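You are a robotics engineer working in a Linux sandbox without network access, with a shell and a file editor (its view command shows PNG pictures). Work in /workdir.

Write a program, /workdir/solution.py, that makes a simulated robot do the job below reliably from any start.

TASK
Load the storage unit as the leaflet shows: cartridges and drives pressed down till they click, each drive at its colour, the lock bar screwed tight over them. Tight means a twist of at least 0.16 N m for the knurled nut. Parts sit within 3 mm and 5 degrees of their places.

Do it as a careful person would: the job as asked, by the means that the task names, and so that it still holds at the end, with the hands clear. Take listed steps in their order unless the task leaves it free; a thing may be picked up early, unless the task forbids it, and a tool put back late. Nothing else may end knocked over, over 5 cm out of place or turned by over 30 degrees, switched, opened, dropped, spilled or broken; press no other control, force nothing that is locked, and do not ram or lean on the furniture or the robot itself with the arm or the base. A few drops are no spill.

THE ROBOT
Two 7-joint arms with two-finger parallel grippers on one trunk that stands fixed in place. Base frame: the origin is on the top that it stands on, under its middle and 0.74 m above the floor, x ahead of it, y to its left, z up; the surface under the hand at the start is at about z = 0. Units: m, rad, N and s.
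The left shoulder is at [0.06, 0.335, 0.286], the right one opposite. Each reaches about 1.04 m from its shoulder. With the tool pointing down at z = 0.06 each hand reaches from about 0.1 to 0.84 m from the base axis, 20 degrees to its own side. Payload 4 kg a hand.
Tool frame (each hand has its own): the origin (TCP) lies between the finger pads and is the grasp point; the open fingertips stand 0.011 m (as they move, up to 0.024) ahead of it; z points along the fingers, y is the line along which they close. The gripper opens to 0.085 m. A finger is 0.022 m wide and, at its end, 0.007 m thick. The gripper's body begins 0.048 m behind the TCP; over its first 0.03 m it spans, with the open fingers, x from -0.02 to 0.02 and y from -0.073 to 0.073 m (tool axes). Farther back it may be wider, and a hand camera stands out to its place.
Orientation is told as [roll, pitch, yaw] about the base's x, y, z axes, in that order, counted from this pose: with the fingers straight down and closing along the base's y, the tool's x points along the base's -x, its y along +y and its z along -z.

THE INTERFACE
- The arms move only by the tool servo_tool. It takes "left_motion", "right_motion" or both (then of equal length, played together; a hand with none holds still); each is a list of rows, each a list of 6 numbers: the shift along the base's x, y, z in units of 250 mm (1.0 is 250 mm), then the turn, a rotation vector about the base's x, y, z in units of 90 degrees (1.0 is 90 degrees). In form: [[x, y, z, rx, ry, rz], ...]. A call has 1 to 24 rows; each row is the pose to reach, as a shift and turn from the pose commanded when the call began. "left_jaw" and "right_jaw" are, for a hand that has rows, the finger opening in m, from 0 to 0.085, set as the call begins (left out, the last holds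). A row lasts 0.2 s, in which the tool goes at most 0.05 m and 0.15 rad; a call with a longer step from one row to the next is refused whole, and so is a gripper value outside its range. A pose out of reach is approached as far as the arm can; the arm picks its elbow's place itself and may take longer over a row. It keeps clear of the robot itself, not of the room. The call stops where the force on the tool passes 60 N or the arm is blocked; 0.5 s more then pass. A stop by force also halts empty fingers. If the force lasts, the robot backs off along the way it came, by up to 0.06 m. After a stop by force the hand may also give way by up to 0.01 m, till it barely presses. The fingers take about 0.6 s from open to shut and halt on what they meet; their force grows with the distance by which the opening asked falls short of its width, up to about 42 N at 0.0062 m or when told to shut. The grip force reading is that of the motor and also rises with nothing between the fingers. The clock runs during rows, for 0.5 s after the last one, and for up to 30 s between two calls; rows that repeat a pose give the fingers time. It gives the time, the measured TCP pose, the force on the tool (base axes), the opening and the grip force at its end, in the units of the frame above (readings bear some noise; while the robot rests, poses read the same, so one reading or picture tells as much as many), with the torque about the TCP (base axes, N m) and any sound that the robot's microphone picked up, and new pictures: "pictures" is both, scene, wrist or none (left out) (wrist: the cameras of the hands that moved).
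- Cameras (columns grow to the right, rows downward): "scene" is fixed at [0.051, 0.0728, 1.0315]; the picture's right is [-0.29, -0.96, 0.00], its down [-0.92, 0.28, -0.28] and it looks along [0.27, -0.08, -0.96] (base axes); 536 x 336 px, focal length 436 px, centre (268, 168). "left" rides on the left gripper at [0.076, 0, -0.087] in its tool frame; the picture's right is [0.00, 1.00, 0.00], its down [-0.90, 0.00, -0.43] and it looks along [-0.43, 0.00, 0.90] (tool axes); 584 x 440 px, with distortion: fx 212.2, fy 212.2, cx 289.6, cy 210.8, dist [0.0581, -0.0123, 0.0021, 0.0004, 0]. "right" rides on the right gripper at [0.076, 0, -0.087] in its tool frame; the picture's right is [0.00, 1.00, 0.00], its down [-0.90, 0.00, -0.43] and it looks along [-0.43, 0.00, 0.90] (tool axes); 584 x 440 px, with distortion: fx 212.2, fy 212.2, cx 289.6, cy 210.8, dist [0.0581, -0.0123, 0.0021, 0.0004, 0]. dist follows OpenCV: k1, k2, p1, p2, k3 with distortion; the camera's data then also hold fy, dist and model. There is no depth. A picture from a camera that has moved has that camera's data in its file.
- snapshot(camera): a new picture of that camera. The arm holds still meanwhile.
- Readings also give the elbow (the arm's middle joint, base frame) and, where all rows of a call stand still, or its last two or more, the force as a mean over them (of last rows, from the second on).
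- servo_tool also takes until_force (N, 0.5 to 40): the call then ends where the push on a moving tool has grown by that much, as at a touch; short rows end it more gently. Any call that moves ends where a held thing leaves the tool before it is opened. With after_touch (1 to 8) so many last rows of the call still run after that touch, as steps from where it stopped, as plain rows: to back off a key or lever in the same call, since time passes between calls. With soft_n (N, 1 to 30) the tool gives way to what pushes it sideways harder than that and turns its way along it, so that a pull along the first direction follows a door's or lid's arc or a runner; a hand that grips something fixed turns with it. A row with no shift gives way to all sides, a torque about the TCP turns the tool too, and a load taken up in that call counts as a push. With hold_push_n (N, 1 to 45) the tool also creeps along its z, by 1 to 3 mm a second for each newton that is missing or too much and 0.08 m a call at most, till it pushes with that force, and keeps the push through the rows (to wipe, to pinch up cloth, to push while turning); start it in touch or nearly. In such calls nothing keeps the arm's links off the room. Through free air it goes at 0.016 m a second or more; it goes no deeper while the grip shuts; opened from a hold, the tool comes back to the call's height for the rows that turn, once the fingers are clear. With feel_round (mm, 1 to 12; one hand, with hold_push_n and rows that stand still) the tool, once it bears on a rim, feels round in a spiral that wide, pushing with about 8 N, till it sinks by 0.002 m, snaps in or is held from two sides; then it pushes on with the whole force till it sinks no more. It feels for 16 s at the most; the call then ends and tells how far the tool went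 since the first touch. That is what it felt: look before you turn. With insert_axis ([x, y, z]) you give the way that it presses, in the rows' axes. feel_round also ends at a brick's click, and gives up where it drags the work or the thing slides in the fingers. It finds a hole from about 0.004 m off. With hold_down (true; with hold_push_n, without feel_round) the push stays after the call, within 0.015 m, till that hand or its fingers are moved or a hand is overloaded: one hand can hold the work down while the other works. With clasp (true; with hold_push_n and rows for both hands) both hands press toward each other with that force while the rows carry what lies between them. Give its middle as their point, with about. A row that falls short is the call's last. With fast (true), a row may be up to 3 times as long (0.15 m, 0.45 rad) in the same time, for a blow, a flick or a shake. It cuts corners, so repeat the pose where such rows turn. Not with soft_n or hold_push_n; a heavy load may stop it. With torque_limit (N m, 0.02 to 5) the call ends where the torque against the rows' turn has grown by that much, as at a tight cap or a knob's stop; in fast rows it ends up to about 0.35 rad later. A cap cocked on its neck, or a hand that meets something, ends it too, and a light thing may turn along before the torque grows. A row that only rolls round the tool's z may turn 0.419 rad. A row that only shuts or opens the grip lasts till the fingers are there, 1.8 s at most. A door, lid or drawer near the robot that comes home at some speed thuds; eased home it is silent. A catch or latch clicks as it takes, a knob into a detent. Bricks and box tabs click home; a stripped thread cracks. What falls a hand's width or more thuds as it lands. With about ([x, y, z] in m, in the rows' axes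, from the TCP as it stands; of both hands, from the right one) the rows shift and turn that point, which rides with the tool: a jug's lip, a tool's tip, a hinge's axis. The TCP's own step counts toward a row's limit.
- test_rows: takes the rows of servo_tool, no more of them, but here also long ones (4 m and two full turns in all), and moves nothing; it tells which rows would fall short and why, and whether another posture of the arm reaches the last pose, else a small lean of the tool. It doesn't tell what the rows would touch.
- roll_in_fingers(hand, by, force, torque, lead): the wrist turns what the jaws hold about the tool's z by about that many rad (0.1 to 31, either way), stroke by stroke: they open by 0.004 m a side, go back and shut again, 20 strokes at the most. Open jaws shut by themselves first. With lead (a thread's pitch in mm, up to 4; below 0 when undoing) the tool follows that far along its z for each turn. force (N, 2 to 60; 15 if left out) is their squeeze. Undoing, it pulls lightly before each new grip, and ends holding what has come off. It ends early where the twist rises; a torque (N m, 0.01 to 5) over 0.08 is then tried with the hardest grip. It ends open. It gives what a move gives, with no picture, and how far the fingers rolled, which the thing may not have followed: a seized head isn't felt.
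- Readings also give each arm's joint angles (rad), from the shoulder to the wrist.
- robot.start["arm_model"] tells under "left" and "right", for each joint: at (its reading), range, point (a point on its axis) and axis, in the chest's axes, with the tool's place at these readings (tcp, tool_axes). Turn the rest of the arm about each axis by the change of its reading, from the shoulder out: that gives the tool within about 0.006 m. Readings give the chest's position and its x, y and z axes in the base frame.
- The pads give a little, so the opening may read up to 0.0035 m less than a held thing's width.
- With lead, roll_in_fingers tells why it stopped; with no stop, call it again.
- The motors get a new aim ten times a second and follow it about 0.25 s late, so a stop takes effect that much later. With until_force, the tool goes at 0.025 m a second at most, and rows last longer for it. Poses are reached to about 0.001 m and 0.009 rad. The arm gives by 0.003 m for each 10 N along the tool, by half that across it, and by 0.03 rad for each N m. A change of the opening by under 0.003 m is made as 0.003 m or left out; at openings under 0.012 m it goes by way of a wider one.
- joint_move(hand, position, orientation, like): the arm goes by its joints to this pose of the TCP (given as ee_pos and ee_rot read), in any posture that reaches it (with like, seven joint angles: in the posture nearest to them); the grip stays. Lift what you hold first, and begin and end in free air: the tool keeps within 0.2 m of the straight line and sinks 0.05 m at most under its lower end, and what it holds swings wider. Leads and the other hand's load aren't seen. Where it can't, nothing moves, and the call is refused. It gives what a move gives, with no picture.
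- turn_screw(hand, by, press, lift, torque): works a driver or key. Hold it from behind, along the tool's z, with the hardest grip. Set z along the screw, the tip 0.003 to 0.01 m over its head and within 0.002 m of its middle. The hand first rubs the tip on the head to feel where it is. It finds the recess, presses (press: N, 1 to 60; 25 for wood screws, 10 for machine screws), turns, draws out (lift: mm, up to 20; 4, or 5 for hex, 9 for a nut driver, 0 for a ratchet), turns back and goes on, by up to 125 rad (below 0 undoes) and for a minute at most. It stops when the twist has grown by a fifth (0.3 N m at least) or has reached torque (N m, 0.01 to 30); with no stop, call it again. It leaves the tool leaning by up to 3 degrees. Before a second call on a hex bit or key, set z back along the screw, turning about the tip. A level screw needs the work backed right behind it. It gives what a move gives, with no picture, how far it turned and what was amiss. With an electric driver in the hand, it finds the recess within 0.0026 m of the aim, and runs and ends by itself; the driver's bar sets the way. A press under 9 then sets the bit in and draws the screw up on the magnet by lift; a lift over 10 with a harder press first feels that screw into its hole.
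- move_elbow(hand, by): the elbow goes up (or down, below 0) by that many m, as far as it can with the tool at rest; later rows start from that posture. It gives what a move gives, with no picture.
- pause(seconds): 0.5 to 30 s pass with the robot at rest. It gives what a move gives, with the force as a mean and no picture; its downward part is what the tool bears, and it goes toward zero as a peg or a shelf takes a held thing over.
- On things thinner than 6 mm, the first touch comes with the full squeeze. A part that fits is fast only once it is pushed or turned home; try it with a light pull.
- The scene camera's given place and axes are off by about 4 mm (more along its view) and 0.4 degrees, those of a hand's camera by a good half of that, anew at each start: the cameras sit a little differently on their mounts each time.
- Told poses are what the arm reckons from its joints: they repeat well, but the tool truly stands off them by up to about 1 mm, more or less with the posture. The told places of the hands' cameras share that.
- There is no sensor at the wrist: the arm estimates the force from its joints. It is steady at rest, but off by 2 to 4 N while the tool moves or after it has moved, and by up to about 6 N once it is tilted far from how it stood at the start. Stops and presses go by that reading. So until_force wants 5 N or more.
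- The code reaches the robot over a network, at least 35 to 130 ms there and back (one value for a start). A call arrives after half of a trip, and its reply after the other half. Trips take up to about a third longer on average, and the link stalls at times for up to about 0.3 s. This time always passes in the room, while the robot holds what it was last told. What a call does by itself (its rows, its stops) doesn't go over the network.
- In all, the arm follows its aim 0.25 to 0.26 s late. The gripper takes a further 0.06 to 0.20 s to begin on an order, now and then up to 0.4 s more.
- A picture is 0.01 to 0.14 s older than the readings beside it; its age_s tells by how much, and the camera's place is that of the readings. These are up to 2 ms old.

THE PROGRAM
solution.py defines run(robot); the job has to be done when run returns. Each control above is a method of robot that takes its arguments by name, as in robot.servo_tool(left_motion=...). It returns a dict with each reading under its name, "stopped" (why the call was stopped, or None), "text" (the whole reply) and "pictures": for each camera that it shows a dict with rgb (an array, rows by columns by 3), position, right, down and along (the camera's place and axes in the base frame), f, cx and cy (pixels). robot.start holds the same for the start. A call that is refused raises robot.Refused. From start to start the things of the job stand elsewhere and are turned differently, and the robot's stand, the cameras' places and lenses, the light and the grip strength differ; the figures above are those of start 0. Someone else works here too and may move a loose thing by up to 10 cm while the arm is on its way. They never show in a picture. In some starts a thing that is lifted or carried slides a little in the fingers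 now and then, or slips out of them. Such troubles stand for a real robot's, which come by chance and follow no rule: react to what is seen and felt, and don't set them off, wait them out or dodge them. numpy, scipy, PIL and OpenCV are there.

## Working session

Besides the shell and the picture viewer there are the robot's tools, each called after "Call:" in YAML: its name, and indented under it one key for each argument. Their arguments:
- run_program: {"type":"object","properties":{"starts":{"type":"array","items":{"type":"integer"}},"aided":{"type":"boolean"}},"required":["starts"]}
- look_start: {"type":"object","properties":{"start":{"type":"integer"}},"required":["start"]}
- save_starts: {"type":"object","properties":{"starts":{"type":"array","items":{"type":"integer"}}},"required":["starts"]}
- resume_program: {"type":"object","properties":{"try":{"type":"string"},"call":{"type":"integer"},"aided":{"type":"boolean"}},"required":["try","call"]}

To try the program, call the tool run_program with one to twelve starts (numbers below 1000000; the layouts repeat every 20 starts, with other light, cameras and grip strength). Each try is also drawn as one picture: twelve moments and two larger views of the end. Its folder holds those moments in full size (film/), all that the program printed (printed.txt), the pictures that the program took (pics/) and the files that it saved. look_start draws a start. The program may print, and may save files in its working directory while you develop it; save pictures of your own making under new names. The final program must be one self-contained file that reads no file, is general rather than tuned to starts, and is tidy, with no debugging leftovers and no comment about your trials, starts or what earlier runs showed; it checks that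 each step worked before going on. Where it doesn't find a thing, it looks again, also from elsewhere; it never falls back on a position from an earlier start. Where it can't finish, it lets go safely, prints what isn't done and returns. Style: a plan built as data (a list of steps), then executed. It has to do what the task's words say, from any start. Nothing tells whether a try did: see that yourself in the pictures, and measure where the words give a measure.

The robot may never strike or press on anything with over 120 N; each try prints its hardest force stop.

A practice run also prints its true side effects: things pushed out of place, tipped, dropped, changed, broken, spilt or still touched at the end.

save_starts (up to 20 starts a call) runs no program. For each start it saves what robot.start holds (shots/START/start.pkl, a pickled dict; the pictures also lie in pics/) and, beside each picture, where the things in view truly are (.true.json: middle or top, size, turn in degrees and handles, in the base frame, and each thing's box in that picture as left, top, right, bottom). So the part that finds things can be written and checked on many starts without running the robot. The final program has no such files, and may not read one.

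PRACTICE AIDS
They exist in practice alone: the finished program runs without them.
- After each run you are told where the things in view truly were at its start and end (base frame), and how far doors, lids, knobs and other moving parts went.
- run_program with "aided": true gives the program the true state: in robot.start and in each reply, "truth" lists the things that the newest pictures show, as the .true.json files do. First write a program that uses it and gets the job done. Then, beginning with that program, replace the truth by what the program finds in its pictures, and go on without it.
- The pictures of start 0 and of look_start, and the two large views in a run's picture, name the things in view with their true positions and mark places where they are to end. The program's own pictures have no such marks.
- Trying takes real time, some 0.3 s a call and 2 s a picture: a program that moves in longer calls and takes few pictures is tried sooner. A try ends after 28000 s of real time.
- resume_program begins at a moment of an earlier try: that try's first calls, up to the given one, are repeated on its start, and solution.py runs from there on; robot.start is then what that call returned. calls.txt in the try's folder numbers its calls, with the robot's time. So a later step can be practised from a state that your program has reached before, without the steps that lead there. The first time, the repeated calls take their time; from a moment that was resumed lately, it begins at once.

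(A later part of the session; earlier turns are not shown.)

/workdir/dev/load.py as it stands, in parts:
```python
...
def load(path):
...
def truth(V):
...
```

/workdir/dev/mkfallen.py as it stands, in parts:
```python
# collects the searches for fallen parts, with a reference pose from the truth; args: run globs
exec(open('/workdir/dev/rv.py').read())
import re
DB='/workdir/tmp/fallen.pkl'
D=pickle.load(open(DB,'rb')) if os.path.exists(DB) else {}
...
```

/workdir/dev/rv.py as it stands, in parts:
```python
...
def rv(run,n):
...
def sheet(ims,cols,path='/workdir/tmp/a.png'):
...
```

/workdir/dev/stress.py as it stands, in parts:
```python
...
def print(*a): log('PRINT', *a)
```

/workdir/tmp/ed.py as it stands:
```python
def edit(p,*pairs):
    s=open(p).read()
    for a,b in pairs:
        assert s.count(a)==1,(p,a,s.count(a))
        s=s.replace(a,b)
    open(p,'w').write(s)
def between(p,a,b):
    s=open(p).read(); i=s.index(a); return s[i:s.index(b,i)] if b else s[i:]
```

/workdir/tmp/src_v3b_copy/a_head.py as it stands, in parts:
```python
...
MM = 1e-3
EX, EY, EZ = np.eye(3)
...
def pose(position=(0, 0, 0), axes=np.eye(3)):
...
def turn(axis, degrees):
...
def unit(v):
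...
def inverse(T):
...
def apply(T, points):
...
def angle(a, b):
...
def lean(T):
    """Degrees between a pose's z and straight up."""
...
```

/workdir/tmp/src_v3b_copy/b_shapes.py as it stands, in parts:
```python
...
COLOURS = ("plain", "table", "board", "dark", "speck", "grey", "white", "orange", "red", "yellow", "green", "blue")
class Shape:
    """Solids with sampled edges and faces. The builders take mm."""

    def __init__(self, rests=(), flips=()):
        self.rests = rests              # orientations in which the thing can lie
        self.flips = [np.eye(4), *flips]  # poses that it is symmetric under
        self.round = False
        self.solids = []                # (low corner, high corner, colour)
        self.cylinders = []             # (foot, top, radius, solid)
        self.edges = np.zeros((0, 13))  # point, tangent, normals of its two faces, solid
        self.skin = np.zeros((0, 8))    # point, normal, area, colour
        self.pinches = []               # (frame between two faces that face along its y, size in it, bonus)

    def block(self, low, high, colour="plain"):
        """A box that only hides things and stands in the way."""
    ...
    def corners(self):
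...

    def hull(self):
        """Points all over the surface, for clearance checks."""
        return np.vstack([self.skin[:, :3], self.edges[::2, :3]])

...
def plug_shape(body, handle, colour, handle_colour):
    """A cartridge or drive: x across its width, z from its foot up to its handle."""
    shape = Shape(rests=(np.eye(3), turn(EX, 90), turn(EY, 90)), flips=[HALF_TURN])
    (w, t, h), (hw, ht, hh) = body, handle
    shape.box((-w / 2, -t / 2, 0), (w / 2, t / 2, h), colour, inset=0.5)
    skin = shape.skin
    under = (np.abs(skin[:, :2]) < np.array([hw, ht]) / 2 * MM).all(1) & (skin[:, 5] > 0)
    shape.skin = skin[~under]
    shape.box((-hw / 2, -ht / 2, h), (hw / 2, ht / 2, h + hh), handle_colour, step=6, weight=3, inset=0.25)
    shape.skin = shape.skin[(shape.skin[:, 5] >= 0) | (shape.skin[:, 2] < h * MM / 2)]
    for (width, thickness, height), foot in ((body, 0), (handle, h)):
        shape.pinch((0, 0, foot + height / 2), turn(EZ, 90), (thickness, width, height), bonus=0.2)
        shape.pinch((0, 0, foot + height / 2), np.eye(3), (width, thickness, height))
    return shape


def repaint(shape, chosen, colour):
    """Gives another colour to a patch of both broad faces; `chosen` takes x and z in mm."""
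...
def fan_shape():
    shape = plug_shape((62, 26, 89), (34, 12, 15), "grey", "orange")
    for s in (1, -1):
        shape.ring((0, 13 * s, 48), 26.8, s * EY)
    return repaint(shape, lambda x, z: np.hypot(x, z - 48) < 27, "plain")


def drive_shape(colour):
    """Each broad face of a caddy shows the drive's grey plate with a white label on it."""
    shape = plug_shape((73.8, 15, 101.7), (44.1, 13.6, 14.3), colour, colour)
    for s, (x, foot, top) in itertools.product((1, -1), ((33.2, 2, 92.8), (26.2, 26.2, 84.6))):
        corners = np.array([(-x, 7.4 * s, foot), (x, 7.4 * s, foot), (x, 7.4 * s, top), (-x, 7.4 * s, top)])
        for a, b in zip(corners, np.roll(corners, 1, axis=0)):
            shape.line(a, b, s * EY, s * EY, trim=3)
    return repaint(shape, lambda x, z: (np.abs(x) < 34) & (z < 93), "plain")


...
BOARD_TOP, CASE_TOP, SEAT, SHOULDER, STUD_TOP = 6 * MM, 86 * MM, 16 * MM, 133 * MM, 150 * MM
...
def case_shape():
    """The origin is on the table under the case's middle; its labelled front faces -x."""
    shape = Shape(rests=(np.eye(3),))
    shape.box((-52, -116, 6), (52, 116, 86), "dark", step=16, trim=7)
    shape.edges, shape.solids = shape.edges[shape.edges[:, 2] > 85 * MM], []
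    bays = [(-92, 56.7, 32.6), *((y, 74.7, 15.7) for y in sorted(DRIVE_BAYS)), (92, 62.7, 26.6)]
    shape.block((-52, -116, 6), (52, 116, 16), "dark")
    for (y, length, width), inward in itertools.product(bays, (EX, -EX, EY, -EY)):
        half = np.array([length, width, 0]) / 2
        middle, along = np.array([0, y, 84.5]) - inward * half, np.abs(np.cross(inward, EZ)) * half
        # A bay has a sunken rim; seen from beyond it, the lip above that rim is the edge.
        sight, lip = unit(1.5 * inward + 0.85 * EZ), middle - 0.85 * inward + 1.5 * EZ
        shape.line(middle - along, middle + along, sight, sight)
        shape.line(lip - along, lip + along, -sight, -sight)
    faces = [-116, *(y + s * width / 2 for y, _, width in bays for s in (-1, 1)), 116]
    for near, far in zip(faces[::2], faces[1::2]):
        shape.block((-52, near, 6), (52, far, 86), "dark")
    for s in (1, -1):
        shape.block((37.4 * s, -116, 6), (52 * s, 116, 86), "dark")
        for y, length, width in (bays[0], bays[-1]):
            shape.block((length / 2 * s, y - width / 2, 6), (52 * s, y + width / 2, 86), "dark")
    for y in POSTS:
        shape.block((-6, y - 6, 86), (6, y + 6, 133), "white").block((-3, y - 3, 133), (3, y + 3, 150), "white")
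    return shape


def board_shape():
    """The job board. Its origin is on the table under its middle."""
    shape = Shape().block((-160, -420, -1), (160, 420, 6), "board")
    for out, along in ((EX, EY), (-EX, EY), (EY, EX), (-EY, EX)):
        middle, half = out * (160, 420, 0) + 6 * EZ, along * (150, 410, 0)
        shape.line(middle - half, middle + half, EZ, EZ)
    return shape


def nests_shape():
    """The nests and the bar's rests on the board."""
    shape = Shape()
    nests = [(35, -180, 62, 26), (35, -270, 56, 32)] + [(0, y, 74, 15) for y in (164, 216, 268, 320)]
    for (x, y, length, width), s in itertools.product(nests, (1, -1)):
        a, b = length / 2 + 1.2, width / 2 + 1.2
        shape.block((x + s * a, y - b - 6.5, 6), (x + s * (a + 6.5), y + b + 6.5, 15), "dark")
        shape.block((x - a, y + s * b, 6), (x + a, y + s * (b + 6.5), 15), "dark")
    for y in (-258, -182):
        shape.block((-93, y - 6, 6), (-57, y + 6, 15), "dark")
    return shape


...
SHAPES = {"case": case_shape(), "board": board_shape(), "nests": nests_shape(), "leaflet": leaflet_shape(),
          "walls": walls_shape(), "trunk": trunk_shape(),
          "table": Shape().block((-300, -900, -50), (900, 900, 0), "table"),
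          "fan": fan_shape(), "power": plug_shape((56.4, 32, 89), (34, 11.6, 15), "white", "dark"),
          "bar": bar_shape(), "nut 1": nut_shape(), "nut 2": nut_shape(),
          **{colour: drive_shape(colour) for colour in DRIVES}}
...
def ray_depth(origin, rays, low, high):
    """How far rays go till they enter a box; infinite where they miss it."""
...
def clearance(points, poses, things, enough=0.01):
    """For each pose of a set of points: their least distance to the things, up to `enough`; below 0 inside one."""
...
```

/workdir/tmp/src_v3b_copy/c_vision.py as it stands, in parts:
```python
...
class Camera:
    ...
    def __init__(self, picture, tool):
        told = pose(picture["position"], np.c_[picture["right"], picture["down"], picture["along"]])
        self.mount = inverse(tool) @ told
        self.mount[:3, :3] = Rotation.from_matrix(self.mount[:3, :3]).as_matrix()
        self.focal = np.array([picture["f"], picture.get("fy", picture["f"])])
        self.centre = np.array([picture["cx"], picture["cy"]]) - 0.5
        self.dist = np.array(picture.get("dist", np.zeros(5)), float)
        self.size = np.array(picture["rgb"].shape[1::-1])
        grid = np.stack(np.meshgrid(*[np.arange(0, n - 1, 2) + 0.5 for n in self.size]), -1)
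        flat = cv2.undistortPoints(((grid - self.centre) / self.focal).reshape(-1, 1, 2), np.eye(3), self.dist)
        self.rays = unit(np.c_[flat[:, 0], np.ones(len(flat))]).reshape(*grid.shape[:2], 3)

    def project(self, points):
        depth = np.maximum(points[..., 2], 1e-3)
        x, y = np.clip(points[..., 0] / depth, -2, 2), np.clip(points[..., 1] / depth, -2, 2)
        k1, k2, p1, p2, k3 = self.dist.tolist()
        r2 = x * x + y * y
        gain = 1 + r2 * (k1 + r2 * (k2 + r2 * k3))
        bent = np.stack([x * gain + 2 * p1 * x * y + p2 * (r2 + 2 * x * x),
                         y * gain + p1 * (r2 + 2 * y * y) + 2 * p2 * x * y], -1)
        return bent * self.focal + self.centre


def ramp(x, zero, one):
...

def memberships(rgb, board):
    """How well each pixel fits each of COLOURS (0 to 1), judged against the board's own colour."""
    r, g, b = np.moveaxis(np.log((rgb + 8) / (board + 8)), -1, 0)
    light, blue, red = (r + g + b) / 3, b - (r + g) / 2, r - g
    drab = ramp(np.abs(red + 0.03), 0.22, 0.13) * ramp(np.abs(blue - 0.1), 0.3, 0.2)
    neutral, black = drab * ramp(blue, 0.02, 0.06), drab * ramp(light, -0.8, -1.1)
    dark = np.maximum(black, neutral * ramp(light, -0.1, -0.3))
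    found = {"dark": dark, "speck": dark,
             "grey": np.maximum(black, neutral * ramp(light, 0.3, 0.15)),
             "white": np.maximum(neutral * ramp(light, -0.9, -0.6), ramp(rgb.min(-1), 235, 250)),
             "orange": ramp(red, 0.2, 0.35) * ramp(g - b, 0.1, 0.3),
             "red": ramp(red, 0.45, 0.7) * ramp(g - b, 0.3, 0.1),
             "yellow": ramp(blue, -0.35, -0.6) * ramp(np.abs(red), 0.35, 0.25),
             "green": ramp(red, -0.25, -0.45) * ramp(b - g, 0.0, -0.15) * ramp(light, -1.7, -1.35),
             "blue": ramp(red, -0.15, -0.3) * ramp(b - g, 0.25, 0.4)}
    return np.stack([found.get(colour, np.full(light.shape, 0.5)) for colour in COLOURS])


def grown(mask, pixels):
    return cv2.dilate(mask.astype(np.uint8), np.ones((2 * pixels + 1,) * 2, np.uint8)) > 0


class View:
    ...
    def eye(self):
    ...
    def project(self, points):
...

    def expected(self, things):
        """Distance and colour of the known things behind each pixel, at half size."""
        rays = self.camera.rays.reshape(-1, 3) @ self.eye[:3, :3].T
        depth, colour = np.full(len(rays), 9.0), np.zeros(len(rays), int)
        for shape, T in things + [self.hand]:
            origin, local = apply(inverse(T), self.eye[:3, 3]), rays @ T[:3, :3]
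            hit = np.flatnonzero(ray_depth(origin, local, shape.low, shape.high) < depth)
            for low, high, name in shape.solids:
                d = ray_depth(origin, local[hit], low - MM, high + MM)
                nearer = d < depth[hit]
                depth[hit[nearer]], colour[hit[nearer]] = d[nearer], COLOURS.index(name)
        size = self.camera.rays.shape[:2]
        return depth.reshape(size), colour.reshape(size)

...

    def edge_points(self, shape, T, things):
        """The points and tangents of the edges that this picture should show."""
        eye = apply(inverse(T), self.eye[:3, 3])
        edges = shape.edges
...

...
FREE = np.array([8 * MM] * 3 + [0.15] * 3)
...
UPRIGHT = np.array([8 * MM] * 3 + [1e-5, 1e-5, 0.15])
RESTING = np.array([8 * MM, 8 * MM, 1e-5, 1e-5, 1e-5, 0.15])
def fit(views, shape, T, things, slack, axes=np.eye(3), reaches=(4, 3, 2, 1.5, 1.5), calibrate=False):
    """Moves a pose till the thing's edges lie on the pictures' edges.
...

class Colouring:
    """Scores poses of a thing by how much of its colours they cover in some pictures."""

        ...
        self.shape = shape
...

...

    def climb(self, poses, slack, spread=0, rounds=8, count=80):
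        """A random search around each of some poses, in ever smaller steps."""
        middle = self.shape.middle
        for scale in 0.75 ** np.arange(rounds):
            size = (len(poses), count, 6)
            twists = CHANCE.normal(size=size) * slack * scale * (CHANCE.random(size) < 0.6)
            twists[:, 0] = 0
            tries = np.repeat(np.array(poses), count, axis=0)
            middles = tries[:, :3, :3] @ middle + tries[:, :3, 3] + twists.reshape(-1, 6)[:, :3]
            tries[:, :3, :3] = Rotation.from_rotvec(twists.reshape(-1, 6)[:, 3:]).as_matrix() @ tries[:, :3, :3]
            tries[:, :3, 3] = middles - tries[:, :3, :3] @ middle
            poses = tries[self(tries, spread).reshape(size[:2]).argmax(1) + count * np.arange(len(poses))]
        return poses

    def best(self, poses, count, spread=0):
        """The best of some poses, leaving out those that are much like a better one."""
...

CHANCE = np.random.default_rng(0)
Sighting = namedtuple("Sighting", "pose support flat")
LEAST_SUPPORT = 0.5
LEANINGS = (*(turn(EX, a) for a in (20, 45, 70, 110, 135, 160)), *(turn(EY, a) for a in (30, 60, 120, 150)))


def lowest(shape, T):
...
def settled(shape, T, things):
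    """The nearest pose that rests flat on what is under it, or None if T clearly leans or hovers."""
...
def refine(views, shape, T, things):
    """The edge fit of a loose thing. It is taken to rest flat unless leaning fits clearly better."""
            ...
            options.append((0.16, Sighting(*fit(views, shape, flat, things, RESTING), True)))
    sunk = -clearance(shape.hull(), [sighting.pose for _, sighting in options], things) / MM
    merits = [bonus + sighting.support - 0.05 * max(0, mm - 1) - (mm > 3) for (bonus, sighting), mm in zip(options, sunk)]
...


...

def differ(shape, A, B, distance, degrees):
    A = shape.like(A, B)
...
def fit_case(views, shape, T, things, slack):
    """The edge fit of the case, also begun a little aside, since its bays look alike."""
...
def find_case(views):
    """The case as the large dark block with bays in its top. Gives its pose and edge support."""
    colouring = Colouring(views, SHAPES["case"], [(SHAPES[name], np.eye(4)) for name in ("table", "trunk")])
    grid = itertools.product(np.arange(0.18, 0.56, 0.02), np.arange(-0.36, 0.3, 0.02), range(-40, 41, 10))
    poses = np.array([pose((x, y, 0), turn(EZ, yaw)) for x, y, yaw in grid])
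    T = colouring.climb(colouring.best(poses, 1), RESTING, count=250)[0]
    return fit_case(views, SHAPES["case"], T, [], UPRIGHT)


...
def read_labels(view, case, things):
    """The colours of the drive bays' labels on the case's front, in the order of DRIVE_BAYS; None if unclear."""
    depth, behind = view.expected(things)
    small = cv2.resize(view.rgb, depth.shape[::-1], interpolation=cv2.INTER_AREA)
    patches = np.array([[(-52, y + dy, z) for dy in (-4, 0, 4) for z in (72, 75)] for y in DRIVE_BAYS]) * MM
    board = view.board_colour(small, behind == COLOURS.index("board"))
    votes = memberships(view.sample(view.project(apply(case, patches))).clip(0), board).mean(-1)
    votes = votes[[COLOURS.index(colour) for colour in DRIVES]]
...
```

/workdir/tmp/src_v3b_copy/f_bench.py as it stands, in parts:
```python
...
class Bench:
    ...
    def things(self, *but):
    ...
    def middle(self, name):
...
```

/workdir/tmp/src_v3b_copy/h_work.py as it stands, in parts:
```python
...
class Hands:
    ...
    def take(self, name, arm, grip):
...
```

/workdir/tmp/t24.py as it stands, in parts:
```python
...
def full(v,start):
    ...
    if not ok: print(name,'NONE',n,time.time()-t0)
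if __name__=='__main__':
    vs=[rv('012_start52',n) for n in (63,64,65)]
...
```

```bash
cd /workdir && rm -rf tmp/src_v3b_copy && diff -rq src tmp/src_v3b; cat > tmp/e1.py <<'E'
exec(open('/workdir/tmp/ed.py').read())
p='/workdir/src/c_vision.py'
edit(p,
(between(p,'        grid = np.stack(np.meshgrid(*[np.arange(0, n - 1, 2)','    def project(self, points):'),
'''        # Searches work on maps of half the picture's size, without its distortion.
        self.lens = np.r_[np.c_[np.diag(self.focal), self.centre] / 2, [EZ]]
        u, v = np.meshgrid(*[np.arange(n // 2) + 0.5 for n in self.size])
        self.rays = np.dstack([u, v, np.ones_like(u)]) @ np.linalg.inv(self.lens).T

'''),
(between(p,'def memberships(','def grown('),
'''HUES = {"red": -31, "orange": -57, "yellow": -83, "green": -168, "blue": 121}      # degrees


def memberships(rgb, board):
    """How well each pixel fits each of COLOURS (0 to 1), judged against the board's own colour."""
    r, g, b = np.moveaxis(np.log((rgb + 8) / (board + 8)), -1, 0)
    light, blue, red = (r + g + b) / 3, b - (r + g) / 2, r - g
    drab = ramp(np.abs(red + 0.03), 0.22, 0.13) * ramp(np.abs(blue - 0.1), 0.3, 0.2)
    neutral, black = drab * ramp(blue, 0.02, 0.06), drab * ramp(light, -0.8, -1.1)
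    dark, glare = np.maximum(black, neutral * ramp(light, -0.1, -0.3)), ramp(rgb.min(-1), 235, 250)
    found = {"dark": dark, "speck": dark, "grey": np.max([black, neutral, glare], axis=0),
             "white": np.maximum(neutral * ramp(light, -0.9, -0.6), glare)}
    tint = red + 0.06 + 1j * (blue - 0.17)
    vivid = ramp(np.abs(tint), 0.28, 0.45) * ramp(light, -1.7, -1.35)
    for name, hue in HUES.items():
        found[name] = vivid * ramp(np.abs(np.angle(tint / np.exp(1j * np.radians(hue)), deg=True)), 16, 10)
    return np.stack([found.get(colour, np.full(light.shape, 0.5)) for colour in COLOURS])


def blurred(image, sigma):
    return cv2.GaussianBlur(image, (0, 0), sigma)


'''),
(between(p,'    def expected(self, things):','    def edge_points('),
'''    def shrunk(self, image):
        """A full-size image as a map."""
        u, v = np.moveaxis(self.camera.project(self.camera.rays).astype(np.float32), -1, 0)
        return cv2.remap(blurred(image, 0.7), u, v, cv2.INTER_LINEAR, borderMode=cv2.BORDER_REPLICATE)

    def expected(self, things):
        """Maps of the depth and the colour of the known things. Outside the picture the depth is 0."""
        rays = self.camera.rays.reshape(-1, 3) @ self.eye[:3, :3].T
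        depth, colour = np.full(len(rays), 9, np.float32), np.zeros(len(rays), int)
        for shape, T in things + [self.hand]:
            origin, local = apply(inverse(T), self.eye[:3, 3]), rays @ T[:3, :3]
            hit = np.flatnonzero(ray_depth(origin, local, shape.low - MM, shape.high + MM) < depth)
            for low, high, name in shape.solids:
                d = ray_depth(origin, local[hit], low - MM / 2, high + MM / 2)
                nearer = d < depth[hit]
                depth[hit[nearer]], colour[hit[nearer]] = d[nearer], COLOURS.index(name)
        pixels = self.camera.project(self.camera.rays)
        inside = np.pad(((pixels > 0) & (pixels < self.camera.size - 1)).all(-1)[1:-1, 1:-1], 1)
        return depth.reshape(inside.shape) * inside, colour.reshape(inside.shape) * inside

    def board_colour(self, behind):
        """The colour of the board; if its place isn't known yet, that of the most beige of the bright pixels."""
        small, on_board = self.shrunk(self.rgb), behind == COLOURS.index("board")
        if on_board.sum() > 200:
            return np.median(small[on_board], axis=0)
        bright = small[small.mean(-1) > np.percentile(small.mean(-1), 55)]
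        blueness = bright[:, 2] / (bright[:, :2].mean(1) + 1)
        return np.median(bright[blueness < np.percentile(blueness, 35)], axis=0)

    def new_colours(self, behind):
        """Per colour a map of what speaks for (+1) or against (-1) a new thing of it."""
        small = self.shrunk(self.rgb)
        maps = 2 * memberships(small, self.board_colour(behind)) - 1
        light = small.mean(-1) + 8
        stands_out = ramp(np.abs(np.log(light / cv2.medianBlur(light.clip(0, 255).astype(np.uint8), 61))), 0.12, 0.3)
        filled = cv2.morphologyEx(light, cv2.MORPH_CLOSE, cv2.getStructuringElement(cv2.MORPH_ELLIPSE, (21, 21)))
        unknown, on_table = grown(behind == 0, 3), grown(behind == COLOURS.index("table"), 1)
        for i, name in enumerate(COLOURS):
            if name in HUES:
                most = np.where(grown(behind == i, 1), 0, np.where(unknown, 0.6, 1))
            else:
                unlike = {"white": ["dark"], "speck": ["white"]}.get(name, []) + ["board", "table"]
                most = 1.0 - (unknown | grown(~np.isin(behind, [COLOURS.index(other) for other in unlike]), 1))
            if name in ("grey", "white"):
                most = np.where(on_table, most * stands_out, most)
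            if name == "speck":
                most *= ramp(filled / light, 1.3, 1.8)
            maps[i] = np.minimum(maps[i], most)
        return maps.astype(np.float32)

    def new_edges(self, depth):
        """A map of the edges that the known things don't account for: cosine and sine of twice their angle, strength."""
        smooth = blurred(self.rgb, 0.8)
        doubled = -((cv2.Sobel(smooth, -1, 1, 0) + 1j * cv2.Sobel(smooth, -1, 0, 1)) ** 2).sum(-1)
        strength = (cv2.Canny(smooth.astype(np.uint8), 10, 10, L2gradient=True) > 0) * ramp(np.abs(doubled) ** 0.5, 15, 45)
        field = np.dstack([np.cos(np.angle(doubled)), np.sin(np.angle(doubled)), np.ones_like(strength)]) * strength[..., None]
        known = np.abs(cv2.Laplacian(1 / (depth + 0.01), -1)) > 0.01
        return self.shrunk(field.astype(np.float32)) * ~known[..., None]

'''),
(between(p,'class Colouring:','    def climb('),
'''class Clues:
    """Scores poses of a thing by how well its colours and edges match what is new in some pictures."""

    def __init__(self, views, shape, things):
        self.shape, self.views = shape, views
        self.skin = shape.skin[shape.skin[:, 7] > 0].astype(np.float32)
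        self.edges = shape.edges[::1 + len(shape.edges) // 130].astype(np.float32)
        self.depths, behind = zip(*(view.expected(things) for view in views))
        self.colours = [view.new_colours(known) for view, known in zip(views, behind)]
        self.fields = [view.new_edges(depth) for view, depth in zip(views, self.depths)]
        self.spread_out = functools.cache(self.spread_out)

    def spread_out(self, index, spread):
        """One picture's maps, with colours and edges reaching `spread` pixels farther, for rough poses."""
        reach = np.ones((2 * (spread // 2) + 1,) * 2)
        colours = np.array([blurred(cv2.dilate(m, reach), 0.6 + spread / 3) for m in self.colours[index]])
        sigma = 0.6 + spread / 2
        field = blurred(self.fields[index], sigma) * 5 * np.hypot(sigma, 0.5)
        return colours, field[..., 0] / np.maximum(field[..., 2], 1), field[..., 1] / np.maximum(field[..., 2], 1)

    def sighted(self, index, poses, points):
        """Where the points of a thing in these poses fall on a map, and whether known things leave them in sight."""
        view, depth = self.views[index], self.depths[index]
        seen = (view.camera.lens @ (inverse(view.eye) @ poses)[:, :3]).astype(np.float32)
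        x, y, z = (seen[..., :3] @ points.T + seen[..., 3:]).transpose(1, 0, 2)
        z = np.maximum(z, 0.02)
        u, v = np.clip(x / z, 0, depth.shape[1] - 1), np.clip(y / z, 0, depth.shape[0] - 1)
        cells = v.astype(np.int32) * depth.shape[1] + u.astype(np.int32)
        return cells, z < depth.take(cells) + 6 * MM, u, v

    def facing(self, index, poses, points, normals):
        eyes = np.einsum("pij,pi->pj", poses[:, :3, :3], self.views[index].eye[:3, 3] - poses[:, :3, 3])
        distances = np.linalg.norm(eyes - self.shape.middle, axis=1, keepdims=True)
        return (eyes.astype(np.float32) @ normals.T - (points * normals).sum(1)) / distances.astype(np.float32)

    def painted(self, index, poses, spread):
        """For each point of the skin: how its colour matches, and how much of it shows."""
        skin, colours = self.skin, self.spread_out(index, spread)[0]
        cells, shown, _, _ = self.sighted(index, poses, skin[:, :3])
        areas = np.maximum(self.facing(index, poses, skin[:, :3], skin[:, 3:6]), 0) * shown * skin[:, 6]
        return colours.take(cells + skin[:, 7].astype(np.int32) * colours[0].size), areas

    def outlined(self, index, poses, spread):
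        """For each point of the edges: how well the picture has an edge there that runs the same way."""
        points, (_, cosines, sines) = self.edges[:, :3], self.spread_out(index, spread)
        cells, shown, u, v = self.sighted(index, poses, points)
        _, _, u2, v2 = self.sighted(index, poses, points + np.float32(2 * MM) * self.edges[:, 3:6])
        shown &= np.maximum(*(self.facing(index, poses, points, self.edges[:, i:i + 3]) for i in (6, 9))) > 0.1
        du, dv = u2 - u, v2 - v
        return shown * (cosines.take(cells) * (du * du - dv * dv) + sines.take(cells) * 2 * du * dv) / (du * du + dv * dv + 0.02)

    def __call__(self, poses, spread=0):
        total = np.zeros(len(poses))
        for index, first in itertools.product(range(len(self.views)), range(0, len(poses), 200)):
            some = poses[first:first + 200]
            match, areas = self.painted(index, some, spread)
            total[first:first + 200] += 4 * (match * areas).sum(1) / self.skin[:, 6].sum()
            total[first:first + 200] += EDGE_WEIGHT * self.outlined(index, some, spread).mean(1)
        return total / len(self.views)

    def identity(self, T):
        """How well the thing's most telling colour shows where it should, from -1 to 1."""
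        match, areas = np.hstack([self.painted(index, T[None], 0) for index in range(len(self.views))])
        areas = areas * (self.skin[:, 7] == self.skin[:, 7].max())
        return (match * areas).sum() / (areas.sum() + 50 * MM * MM)

    def likely(self, spots, count):
        """Those of the spots around which the pictures show most of the thing's most telling colour."""
        total = np.zeros(len(spots))
        low, high = self.shape.telling()
        for index, maps in enumerate(self.colours):
            match, sigma = maps[int(self.skin[:, 7].max())], 130 * (high - low).min()
            votes = blurred(np.maximum(match, 0.1 * match + 0.1), sigma) - 0.5 * blurred(np.maximum(match, 0), 3 * sigma)
            nearer = spots + (high - low).max() / 2 * unit(self.views[index].eye[:3, 3] - spots)
            cells, shown, _, _ = self.sighted(index, np.eye(4)[None], nearer.astype(np.float32))
            total += (votes.take(cells) * shown)[0]
        return spots[np.argsort(0.3 * spots[:, 2] - total)[:count]]

'''),
('CHANCE = np.random.default_rng(0)\n','CHANCE = np.random.default_rng(0)\nEDGE_WEIGHT = 2.0\n'),
(between(p,'    sunk = -clearance(shape.hull(), [sighting','def differ('),
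'''    poses = np.array([sighting.pose for _, sighting in options])
    sunk = -clearance(shape.hull(), poses, [(other, at) for other, at in things if other.firm]) / MM
    sunk[clearance(shape.middle[None], poses, things) < 0] = 99
    merits = [bonus + sighting.support - 0.05 * max(0, mm - 1) - (mm > 3) for (bonus, sighting), mm in zip(options, sunk)]
    return options[np.argmax(merits)][1] if max(merits) > 0 else Sighting(T, 0.0, False)


def laid_out(shape, rest, anchors):
    """Poses in which a thing, turned as `rest` and to any side, has the middle of its telling colour at the anchors."""
    batches = []
    for yaw in np.arange(0, 360 if abs(rest[2, 2]) < 0.99 else 1 if shape.round else 180, 15):
        batch = np.tile(pose(axes=turn(EZ, yaw) @ rest), (len(anchors), 1, 1))
        batch[:, :3, 3] = anchors - batch[0, :3, :3] @ shape.telling().mean(0)
        batches.append(batch)
    return np.concatenate(batches)


def resting_guesses(clues, spots):
    """Poses that rest flat at the height of the spots, or of the floor beside them."""
    shape, batches = clues.shape, []
    for rest in shape.rests:
        height = -lowest(shape, pose(-rest @ shape.telling().mean(0), rest))
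        count = 3000 if shape.round and abs(rest[2, 2]) > 0.99 else 100
        batches.append(laid_out(shape, rest, clues.likely(spots + height * EZ, count)))
    rough = clues.best(np.concatenate(batches), 12, 2)
    return clues.best(clues.climb(clues.climb(rough, RESTING, 2, 4), RESTING / 3, 0, 4), 6)


def leaning_guesses(clues, spots):
    """Poses that are turned any way, anywhere over the spots."""
    shape = clues.shape
    heights = np.arange(7 * MM, CASE_TOP + 0.05 + np.ptp(shape.corners(), axis=0).max(), 7 * MM)
    anchors = clues.likely(np.vstack([spots * (1, 1, 0) + z * EZ for z in heights]), 70)
    turns = LEANINGS if shape.round else LEANINGS + SKEWS
    rough = clues.best(np.concatenate([laid_out(shape, rest, anchors) for rest in shape.rests + turns]), 40, 4)
    wide = FREE * (1, 1, 1, 1.5, 1.5, 1.5)
    return clues.best(clues.climb(clues.best(clues.climb(rough, wide, 3, 6), 15, 1), wide / 2, 1), 8)


def search(views, shape, things, spots):
    """Looks for a loose thing that lies or leans on the given spots of floor. Gives its pose, or None."""
    clues, found = Clues(views, shape, things), []
    for guesses in (resting_guesses, leaning_guesses):
        for T in guesses(clues, spots):
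            sighting = refine(views, shape, T, things)
            score, identity = clues(sighting.pose[None])[0], clues.identity(sighting.pose)
            support = sighting.support - 0.1 * (not sighting.flat)
            log('guess', guesses.__name__, apply(sighting.pose, shape.middle), lean(sighting.pose), sighting.flat, sighting.support, score, identity)
            if support > LEAST_SUPPORT and score > 0.15 and identity > (-0.15 if shape.round else 0.15):
                upright = shape.round and lean(sighting.pose) < 60
                found.append((score / 2 + support + 0.05 * upright, sighting.pose))
                if sighting.flat and support > 0.8 and identity > 0.4 and (upright or not shape.round):
                    return sighting.pose
    return max(found, key=lambda f: f[0], default=(0, None))[1]


'''),
('for a in (30, 60, 120, 150)))\n','for a in (30, 60, 120, 150)))\nSKEWS = tuple(turn(EX, a) @ turn(EZ, b) for a in (30, 60, 90, 120, 150) for b in (35, -35, 65, -65))\n'),
('''    colouring = Colouring(views, SHAPES["case"], [(SHAPES[name], np.eye(4)) for name in ("table", "trunk")])
''','''    clues = Clues(views, SHAPES["case"], [(SHAPES[name], np.eye(4)) for name in ("table", "trunk")])
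'''),
('''    T = colouring.climb(colouring.best(poses, 1), RESTING, count=250)[0]
    return fit_case(views, SHAPES["case"], T, [], UPRIGHT)
''','''    guesses = clues.best(clues.climb(clues.climb(clues.best(poses, 12, 4), RESTING, 3), RESTING / 2, 1), 3)
    return max((fit_case(views, SHAPES["case"], T, [], UPRIGHT) for T in guesses), key=lambda f: f[1])
'''),
('''    depth, behind = view.expected(things)
    small = cv2.resize(view.rgb, depth.shape[::-1], interpolation=cv2.INTER_AREA)
    patches''','''    patches'''),
('''    board = view.board_colour(small, behind == COLOURS.index("board"))
''','''    board = view.board_colour(view.expected(things)[1])
'''),
)
p='/workdir/src/b_shapes.py'
edit(p,
('''    def __init__(self, rests=(), flips=()):
''','''    def __init__(self, rests=(), flips=(), firm=False):
'''),
('''        self.round = False
''','''        self.firm = firm                # its model is true to the millimetre and no falling part shifts it
        self.round = False
'''),
('''    def hull(self):''','''    def telling(self):
        """The corners of the last solid that has the thing's most telling colour."""
        return np.array(max(reversed(self.solids), key=lambda solid: COLOURS.index(solid[2]))[:2])

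    def hull(self):'''),
('shape = Shape(rests=(np.eye(3),))','shape = Shape(firm=True)'),
('shape = Shape().block((-160,','shape = Shape(firm=True).block((-160,'),
('''rests on the board."""
    shape = Shape()''','''rests on the board."""
    shape = Shape(firm=True)'''),
('"table": Shape().block','"table": Shape(firm=True).block'),
('''    return repaint(shape, lambda x, z: (np.abs(x) < 34) & (z < 93), "plain")''','''    repaint(shape, lambda x, z: z < 101, "grey")
    shape.skin[shape.skin[:, 7] == COLOURS.index("grey"), 6] *= 0.3
    return shape'''),
('''    return repaint(shape, lambda x, z: np.hypot(x, z - 48) < 27, "plain")''','''    return shape'''),
)
E
python3 tmp/e1.py && cat > dev/bench_search.py <<'E'
# args: [regex] [i/n] [v] ; runs the search on the saved fallen parts
exec(open('/workdir/dev/rv.py').read())
import re
D=pickle.load(open('/workdir/tmp/fallen.pkl','rb')); pat=sys.argv[1] if len(sys.argv)>1 else ''
part=[int(x) for x in sys.argv[2].split('/')] if len(sys.argv)>2 else (0,1)
def case_of(key,i):
    e=D[key]; V=[rv(key[0],n) for n in e['sets'][i]]; b=V[-1].bench; b.arms=[]; b.fitted.pop(e['name'],None); b.loose.pop(e['name'],None); return e,V,b
tot=good=0; T0=time.time()
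if len(sys.argv)>3:
    def log(*a): print('   ',*[np.round(x,3) if isinstance(x,(float,np.floating)) else x for x in a])
if __name__=='__main__':
  for j,key in enumerate(sorted(D)):
    e=D[key]; name=e['name']; sh=SHAPES[name]; tag=f"{key[0][9:]}:{key[1]} {name}"
    if not re.search(pat,tag) or j%part[1]!=part[0]: continue
    line=f"{tag} z{e['truth']['centre'][2]*1e3:.0f} t{e['truth']['tilt']}"; bad=False
    for i in range(min(2,len(e['sets']))):
        e,V,b=case_of(key,i); th=b.things(); vis=sum(len(v.edge_points(sh,e['T'],th)[0]) for v in V)/len(sh.edges)
        if len(sys.argv)>3: print(' TRUE',i,apply(e['T'],sh.middle),lean(e['T']))
        t0=time.time()
        centre=np.mean([apply(v.eye,(0,0,0.3)) for v in V],0)*(1,1,0)
        f=b.search(name,V,centre,0.3); dt=time.time()-t0; ok=f and not differ(sh,b.loose[name],e['T'],0.005,12)
        if sh.round and f: ok=np.linalg.norm(b.middle(name)-apply(e['T'],sh.middle))<0.004 and abs(lean(b.loose[name])-lean(e['T']))<20
        if vis<0.5 and not f: line+=f' | vis{vis:.1f}'; continue
        line+=f" | vis{vis:.1f} {'ok' if ok else 'NONE' if not f else 'WRONG %.0fmm %.0f'%(np.linalg.norm(b.middle(name)-apply(e['T'],sh.middle))*1e3,lean(b.loose[name]))} {dt:.0f}s"
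        if not ok:
            C=Clues(V,sh,th); s=refine(V,sh,e['T'],th); line+=f" (true: sup{s.support:.2f} sc{C(e['T'][None])[0]:.2f} id{C.identity(e['T']):.2f})"
        tot+=1; good+=bool(ok); bad|=not ok
    if bad or len(sys.argv)>3: print(line,flush=True)
  print(good,'of',tot,f'{time.time()-T0:.0f}s')
E
export OMP_NUM_THREADS=1 OPENBLAS_NUM_THREADS=1; python3 dev/bench_search.py '100:37|101:75|102:193' 0/1 v
```

```text
 TRUE 0 [ 0.388 -0.023  0.138] 0.15296834143100463
    guess resting_guesses [ 0.388 -0.024  0.138] 0.0 True 0.831 0.641 0.777
    search fan (array([ 0.388, -0.024,  0.138]), np.float64(0.0))
 TRUE 1 [ 0.388 -0.023  0.138] 0.15296834143100463
    guess resting_guesses [ 0.388 -0.023  0.138] 0.0 True 0.829 0.675 0.725
    search fan (array([ 0.388, -0.023,  0.138]), np.float64(1.4787793334710982e-06))
100:37 fan z138 t0 | vis1.2 ok 3s | vis1.6 ok 3s
 TRUE 0 [0.365 0.119 0.063] 19.15837507711031
    guess resting_guesses [0.365 0.124 0.073] 0.0 True 0.391 0.732 0.641
    guess leaning_guesses [0.364 0.117 0.064] 0.0 True 0.405 0.44 0.283
    guess leaning_guesses [0.362 0.087 0.083] 57.817 False 0.0 0.613 0.899
    guess leaning_guesses [0.359 0.177 0.097] 72.606 False 0.277 0.459 0.629
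    search red None
 TRUE 1 [0.365 0.119 0.063] 19.15837507711031
    guess resting_guesses [0.366 0.128 0.064] 0.001 False 0.0 0.812 0.818
    guess resting_guesses [0.367 0.075 0.115] 90.0 False 0.0 0.287 0.466
    guess resting_guesses [0.367 0.176 0.115] 90.0 True 0.458 0.236 0.422
    guess leaning_guesses [0.366 0.119 0.062] 18.89 False 0.886 0.854 0.922
    search red (array([0.366, 0.119, 0.062]), np.float64(18.89006148439072))
101:75 red z63 t19 | vis1.1 NONE 11s (true: sup0.94 sc0.84 id0.86) | vis1.2 ok 9s
 TRUE 0 [ 0.318 -0.097  0.093] 0.939466298482775
    guess resting_guesses [ 0.554 -0.066  0.054] 86.125 False 0.312 0.243 -0.106
    guess resting_guesses [ 0.413 -0.05   0.018] 90.0 True 0.583 0.25 0.163
    guess resting_guesses [ 0.414 -0.094  0.015] 85.991 False 0.515 0.155 0.027
    guess resting_guesses [ 0.413 -0.097  0.018] 90.0 True 0.633 0.156 -0.036
    guess resting_guesses [ 0.413 -0.039  0.018] 90.0 True 0.469 0.16 0.069
    guess resting_guesses [0.411 0.05  0.018] 90.0 False 0.0 0.187 0.181
    guess leaning_guesses [ 0.349 -0.097  0.106] 134.708 False 0.0 0.201 0.361
    guess leaning_guesses [ 0.387 -0.113  0.098] 90.0 True 0.341 0.201 0.012
    guess leaning_guesses [ 0.378 -0.111  0.114] 96.861 False 0.505 -0.245 -0.519
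    guess leaning_guesses [ 0.372 -0.088  0.116] 125.792 False 0.363 0.138 0.237
    guess leaning_guesses [ 0.376 -0.105  0.113] 147.962 False 0.364 -0.259 -0.363
    guess leaning_guesses [ 0.384 -0.107  0.116] 90.583 False 0.648 -0.131 -0.297
    guess leaning_guesses [ 0.373 -0.097  0.098] 70.191 False 0.337 0.069 0.128
    guess leaning_guesses [ 0.375 -0.086  0.102] 100.274 False 0.267 -0.028 0.019
    search nut 2 (array([ 0.413, -0.097,  0.018]), np.float64(90.00000010818991))
 TRUE 1 [ 0.318 -0.097  0.093] 0.939466298482775
    guess resting_guesses [ 0.556 -0.089  0.065] 105.652 False 0.629 0.245 -0.428
    guess resting_guesses [ 0.552 -0.065  0.052] 90.0 True 0.195 0.196 -0.043
    guess resting_guesses [ 0.555 -0.081  0.061] 90.0 True 0.477 0.101 -0.755
    guess resting_guesses [ 0.413 -0.104  0.018] 90.0 True 0.575 0.228 0.133
    guess resting_guesses [ 0.413 -0.062  0.018] 90.0 True 0.369 0.206 0.161
    guess resting_guesses [ 0.413 -0.046  0.018] 90.0 True 0.337 0.198 0.212
    guess leaning_guesses [ 0.458 -0.356  0.013] 0.0 True 0.408 -0.684 -0.715
    guess leaning_guesses [ 0.378 -0.086  0.136] 91.052 False 0.415 0.023 -0.095
    guess leaning_guesses [ 0.453 -0.35   0.013] 180.0 True 0.36 -0.727 -0.69
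    guess leaning_guesses [ 0.44  -0.36   0.017] 152.078 False 0.501 -0.373 -0.833
    guess leaning_guesses [ 0.435 -0.365 -0.007] 135.032 False 0.0 0.048 -0.244
    guess leaning_guesses [ 0.431 -0.362  0.013] 0.0 True 0.474 -0.664 -0.618
    search nut 2 (array([ 0.413, -0.104,  0.018]), np.float64(89.99999996477223))
102:193 nut 2 z93 t0 | vis0.8 WRONG 121mm 90 17s (true: sup0.82 sc0.24 id-0.07) | vis0.8 WRONG 121mm 90 12s (true: sup0.73 sc0.16 id-0.04)
3 of 6 62s
```

```bash
cd /workdir && cat > tmp/e2.py <<'E'
exec(open('/workdir/tmp/ed.py').read())
p='/workdir/src/c_vision.py'
edit(p,
(between(p,'        middle = self.shape.middle\n        for scale','            poses = tries['),
'''        for scale in 0.75 ** np.arange(rounds):
            size = (len(poses), count, 6)
            twists = CHANCE.normal(size=size) * slack * scale * (CHANCE.random(size) < 0.4)
            twists[:, 0] = 0
            tries, twists = np.repeat(np.array(poses), count, axis=0), twists.reshape(-1, 6)
            pivots = tries[:, :3, :3] @ CHANCE.choice(self.edges[:, :3], len(tries))[..., None]
            turns = Rotation.from_rotvec(twists[:, 3:]).as_matrix()
            tries[:, :3, 3] += twists[:, :3] + (pivots - turns @ pivots)[..., 0]
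            tries[:, :3, :3] = turns @ tries[:, :3, :3]
'''),
('''    rough = clues.best(np.concatenate([laid_out(shape, rest, anchors) for rest in shape.rests + turns]), 40, 4)
''','''    rough = clues.best(np.concatenate([laid_out(shape, rest, anchors) for rest in shape.rests + turns]), 40, 3)
'''),
)
E
python3 tmp/e2.py; cat > dev/bs.sh <<'E'
#!/bin/sh
cd /workdir; export OMP_NUM_THREADS=1 OPENBLAS_NUM_THREADS=1
python3 dev/bench_search.py "$1" 0/2 > tmp/bs0.txt 2>&1 &
python3 dev/bench_search.py "$1" 1/2 > tmp/bs1.txt 2>&1
wait; cat tmp/bs0.txt tmp/bs1.txt
E
chmod +x dev/bs.sh; dev/bs.sh ''
```

```text
Still running in the background as job /tmp/bash_jobs.1000/0284d530ba3b (pid 6464).
```

```bash
cat /tmp/bash_jobs.1000/0284d530ba3b/stdout
```

```text
51:29 fan z35 t96 | vis0.5 NONE 7s (true: sup0.90 sc0.31 id-0.39) | vis0.9 NONE 9s (true: sup0.98 sc0.93 id0.13)
72:94 nut 2 z17 t90 | vis0.8 WRONG 7mm 0 12s (true: sup0.88 sc0.60 id0.74) | vis1.3 ok 13s
101:36 fan z36 t98 | vis0.6 NONE 9s (true: sup0.85 sc0.45 id0.00) | vis0.9 NONE 6s (true: sup0.85 sc0.68 id-0.10)
101:75 red z63 t19 | vis1.1 NONE 10s (true: sup0.94 sc0.84 id0.86) | vis1.2 ok 11s
102:193 nut 2 z93 t0 | vis0.8 WRONG 130mm 90 14s (true: sup0.82 sc0.24 id-0.07) | vis0.8 WRONG 121mm 90 12s (true: sup0.73 sc0.16 id-0.04)
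103:48 green z64 t17 | vis0.6 NONE 14s (true: sup0.62 sc-0.05 id-0.19) | vis1.1 ok 17s
108:125 blue z70 t29 | vis1.0 ok 12s | vis1.2 NONE 12s (true: sup0.54 sc0.47 id0.60)
109:18 power z63 t11 | vis1.3 NONE 15s (true: sup0.93 sc0.58 id0.20) | vis1.2 ok 12s
109:124 blue z114 t45 | vis0.7 NONE 17s (true: sup0.85 sc0.69 id0.83) | vis0.6 ok 15s
110:30 fan z19 t90 | vis0.7 NONE 14s (true: sup0.98 sc0.53 id-0.75) | vis1.1 ok 7s
111:118 nut 2 z17 t90 | vis1.3 WRONG 5mm 0 18s (true: sup0.78 sc0.30 id0.29) | vis2.0 ok 14s
111:134 nut 2 z17 t90 | vis1.3 WRONG 7mm 0 12s (true: sup0.78 sc0.26 id0.27) | vis1.6 ok 12s
66 of 81 796s
66:40 fan z35 t96 | vis0.5 NONE 15s (true: sup0.89 sc0.31 id-0.74) | vis0.9 NONE 8s (true: sup0.91 sc0.89 id-0.16)
100:21 power z133 t12 | vis1.2 NONE 10s (true: sup0.77 sc0.41 id0.37) | vis1.7 ok 14s
102:77 blue z53 t136 | vis1.2 WRONG 1mm 44 17s (true: sup0.87 sc0.91 id0.52) | vis1.2 ok 15s
103:183 nut 1 z13 t180 | vis1.2 WRONG 1mm 0 4s (true: sup0.88 sc0.90 id0.72) | vis1.5 WRONG 1mm 0 3s (true: sup0.76 sc1.08 id0.69)
107:39 fan z37 t90 | vis1.2 ok 3s | vis1.6 NONE 8s (true: sup0.88 sc0.83 id-0.16)
108:80 red z68 t22 | vis0.6 NONE 11s (true: sup0.61 sc0.40 id0.56)
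111:126 nut 2 z17 t90 | vis1.3 WRONG 5mm 0 16s (true: sup0.73 sc0.23 id0.17) | vis1.9 ok 18s
69 of 78 652s
```

```bash
cd /workdir && cat > tmp/t31.py <<'E'
# collects nut views (search triples and hover pairs) with truth
exec(open('/workdir/dev/rv.py').read())
import re
out=[]
for f in sorted(glob.glob('runs/01[1235]*/log.txt')):
    run=f.split('/')[1]
    for l in open(f):
        m=re.search(r' p(\d+) move (nut \d)',l)
        if not m: continue
        p=int(m[1]); name=m[2]
        try: V=[rv(run,p+1),rv(run,p+2)]
        except IndexError: continue
        b=V[1].bench
        if name not in b.loose or not V[1].truth: continue
        c=b.middle(name); tr=[t for t in (V[1].truth['things'] if isinstance(V[1].truth,dict) else V[1].truth) if 'nut' in t['name'] and np.linalg.norm(c-t['centre'])<0.012]
        if tr: out.append((run,p,name,tr[0]['centre'],tr[0]['tilt']))
pickle.dump(out,open('tmp/nutviews.pkl','wb')); print(len(out),[(o[0][4:],o[1],o[4]) for o in out if o[4]>3])
ims=[]
for run,p,name,c,t in [o for o in out if o[4]>3][:8]+out[:4]:
    v=rv(run,p+2); x,y=v.project(np.array(c)).round().astype(int); im=(255*(v.rgb[...,::-1]/255)**0.6).astype(np.uint8)[max(0,y-32):y+32,max(0,x-32):x+32]
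    ims.append(cv2.resize(im,None,fx=4,fy=4,interpolation=cv2.INTER_CUBIC))
sheet(ims,6)
E
python3 tmp/t31.py
```

```text
81 [('start25', 117, 12), ('start25', 119, 12), ('start46', 65, 29), ('start46', 67, 29), ('start52', 63, 35), ('start52', 65, 35), ('start52', 92, 35), ('start65', 80, 12), ('start72', 90, 35), ('start72', 98, 90), ('start75', 61, 36), ('start103', 175, 90), ('start103', 178, 180), ('start103', 180, 180), ('start103', 188, 180), ('start111', 123, 90), ('start111', 131, 90)]
```

View /workdir/tmp/a.png

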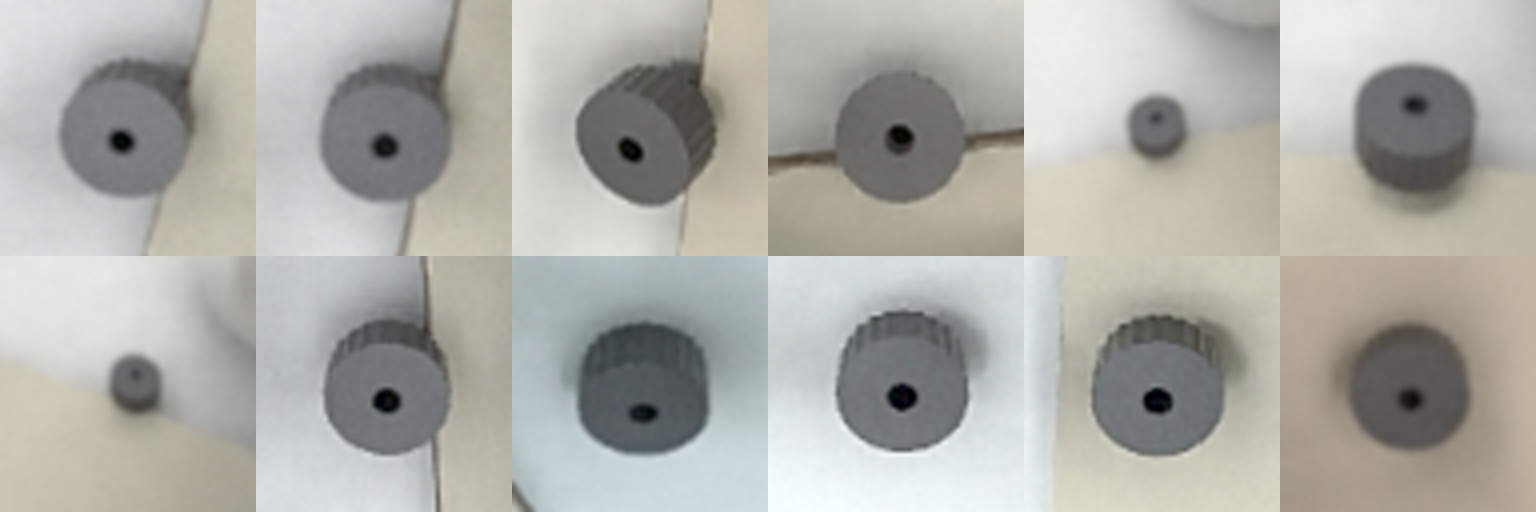

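```bash
cd /workdir && cat > tmp/t32.py <<'E'
exec(open('/workdir/dev/rv.py').read())
out=pickle.load(open('tmp/nutviews.pkl','rb')); ims=[]; sh=SHAPES['nut 1']
for run,p,name,c,t in [o for o in out if o[4]>60]:
    v=rv(run,p+2); x,y=v.project(np.array(c)).round().astype(int); im=(255*(v.rgb[...,::-1]/255)**0.6).astype(np.uint8)[max(0,y-27):y+27,max(0,x-27):x+27]
    ims.append(cv2.resize(im,None,fx=4,fy=4,interpolation=cv2.INTER_CUBIC))
sheet(ims,7)
R=[]
for run,p,name,c,t in out:
    if 3<t<60: continue
    V=[rv(run,p+1),rv(run,p+2)]; b=V[1].bench; th=b.things(name); s=[]
    for rests in ([np.eye(3)],[turn(EX,180)],[turn(EZ,a)@turn(EX,90) for a in range(0,360,20)]):
        F=[]
        for r in rests:
            T=settled(sh,pose(np.array(c)-r@sh.middle,r),th)
            if T is not None: F.append(fit(V,sh,T,th,RESTING)[1])
        s.append(max(F,default=0))
    if t>3 or s[0]<max(s[1:])+0.15: print(run[4:],p,t,np.round(s,2))
    if t<=3: R.append(s)
R=np.array(R); print(R.mean(0),R.min(0),R.max(0),(R[:,0]-R[:,1]).min())
E
python3 tmp/t32.py
```

```text
start72 98 90 [0.59 0.52 0.94]
start103 175 90 [0.48 0.44 0.74]
start103 178 180 [0.94 0.92 0.66]
start103 180 180 [0.83 0.89 0.67]
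start103 188 180 [0.92 0.86 0.68]
start111 123 90 [0.43 0.39 0.8 ]
start111 131 90 [0.5  0.48 0.78]
[0.915 0.49  0.545] [0.575 0.339 0.39 ] [0.99  0.694 0.701] 0.20840698188245688
```

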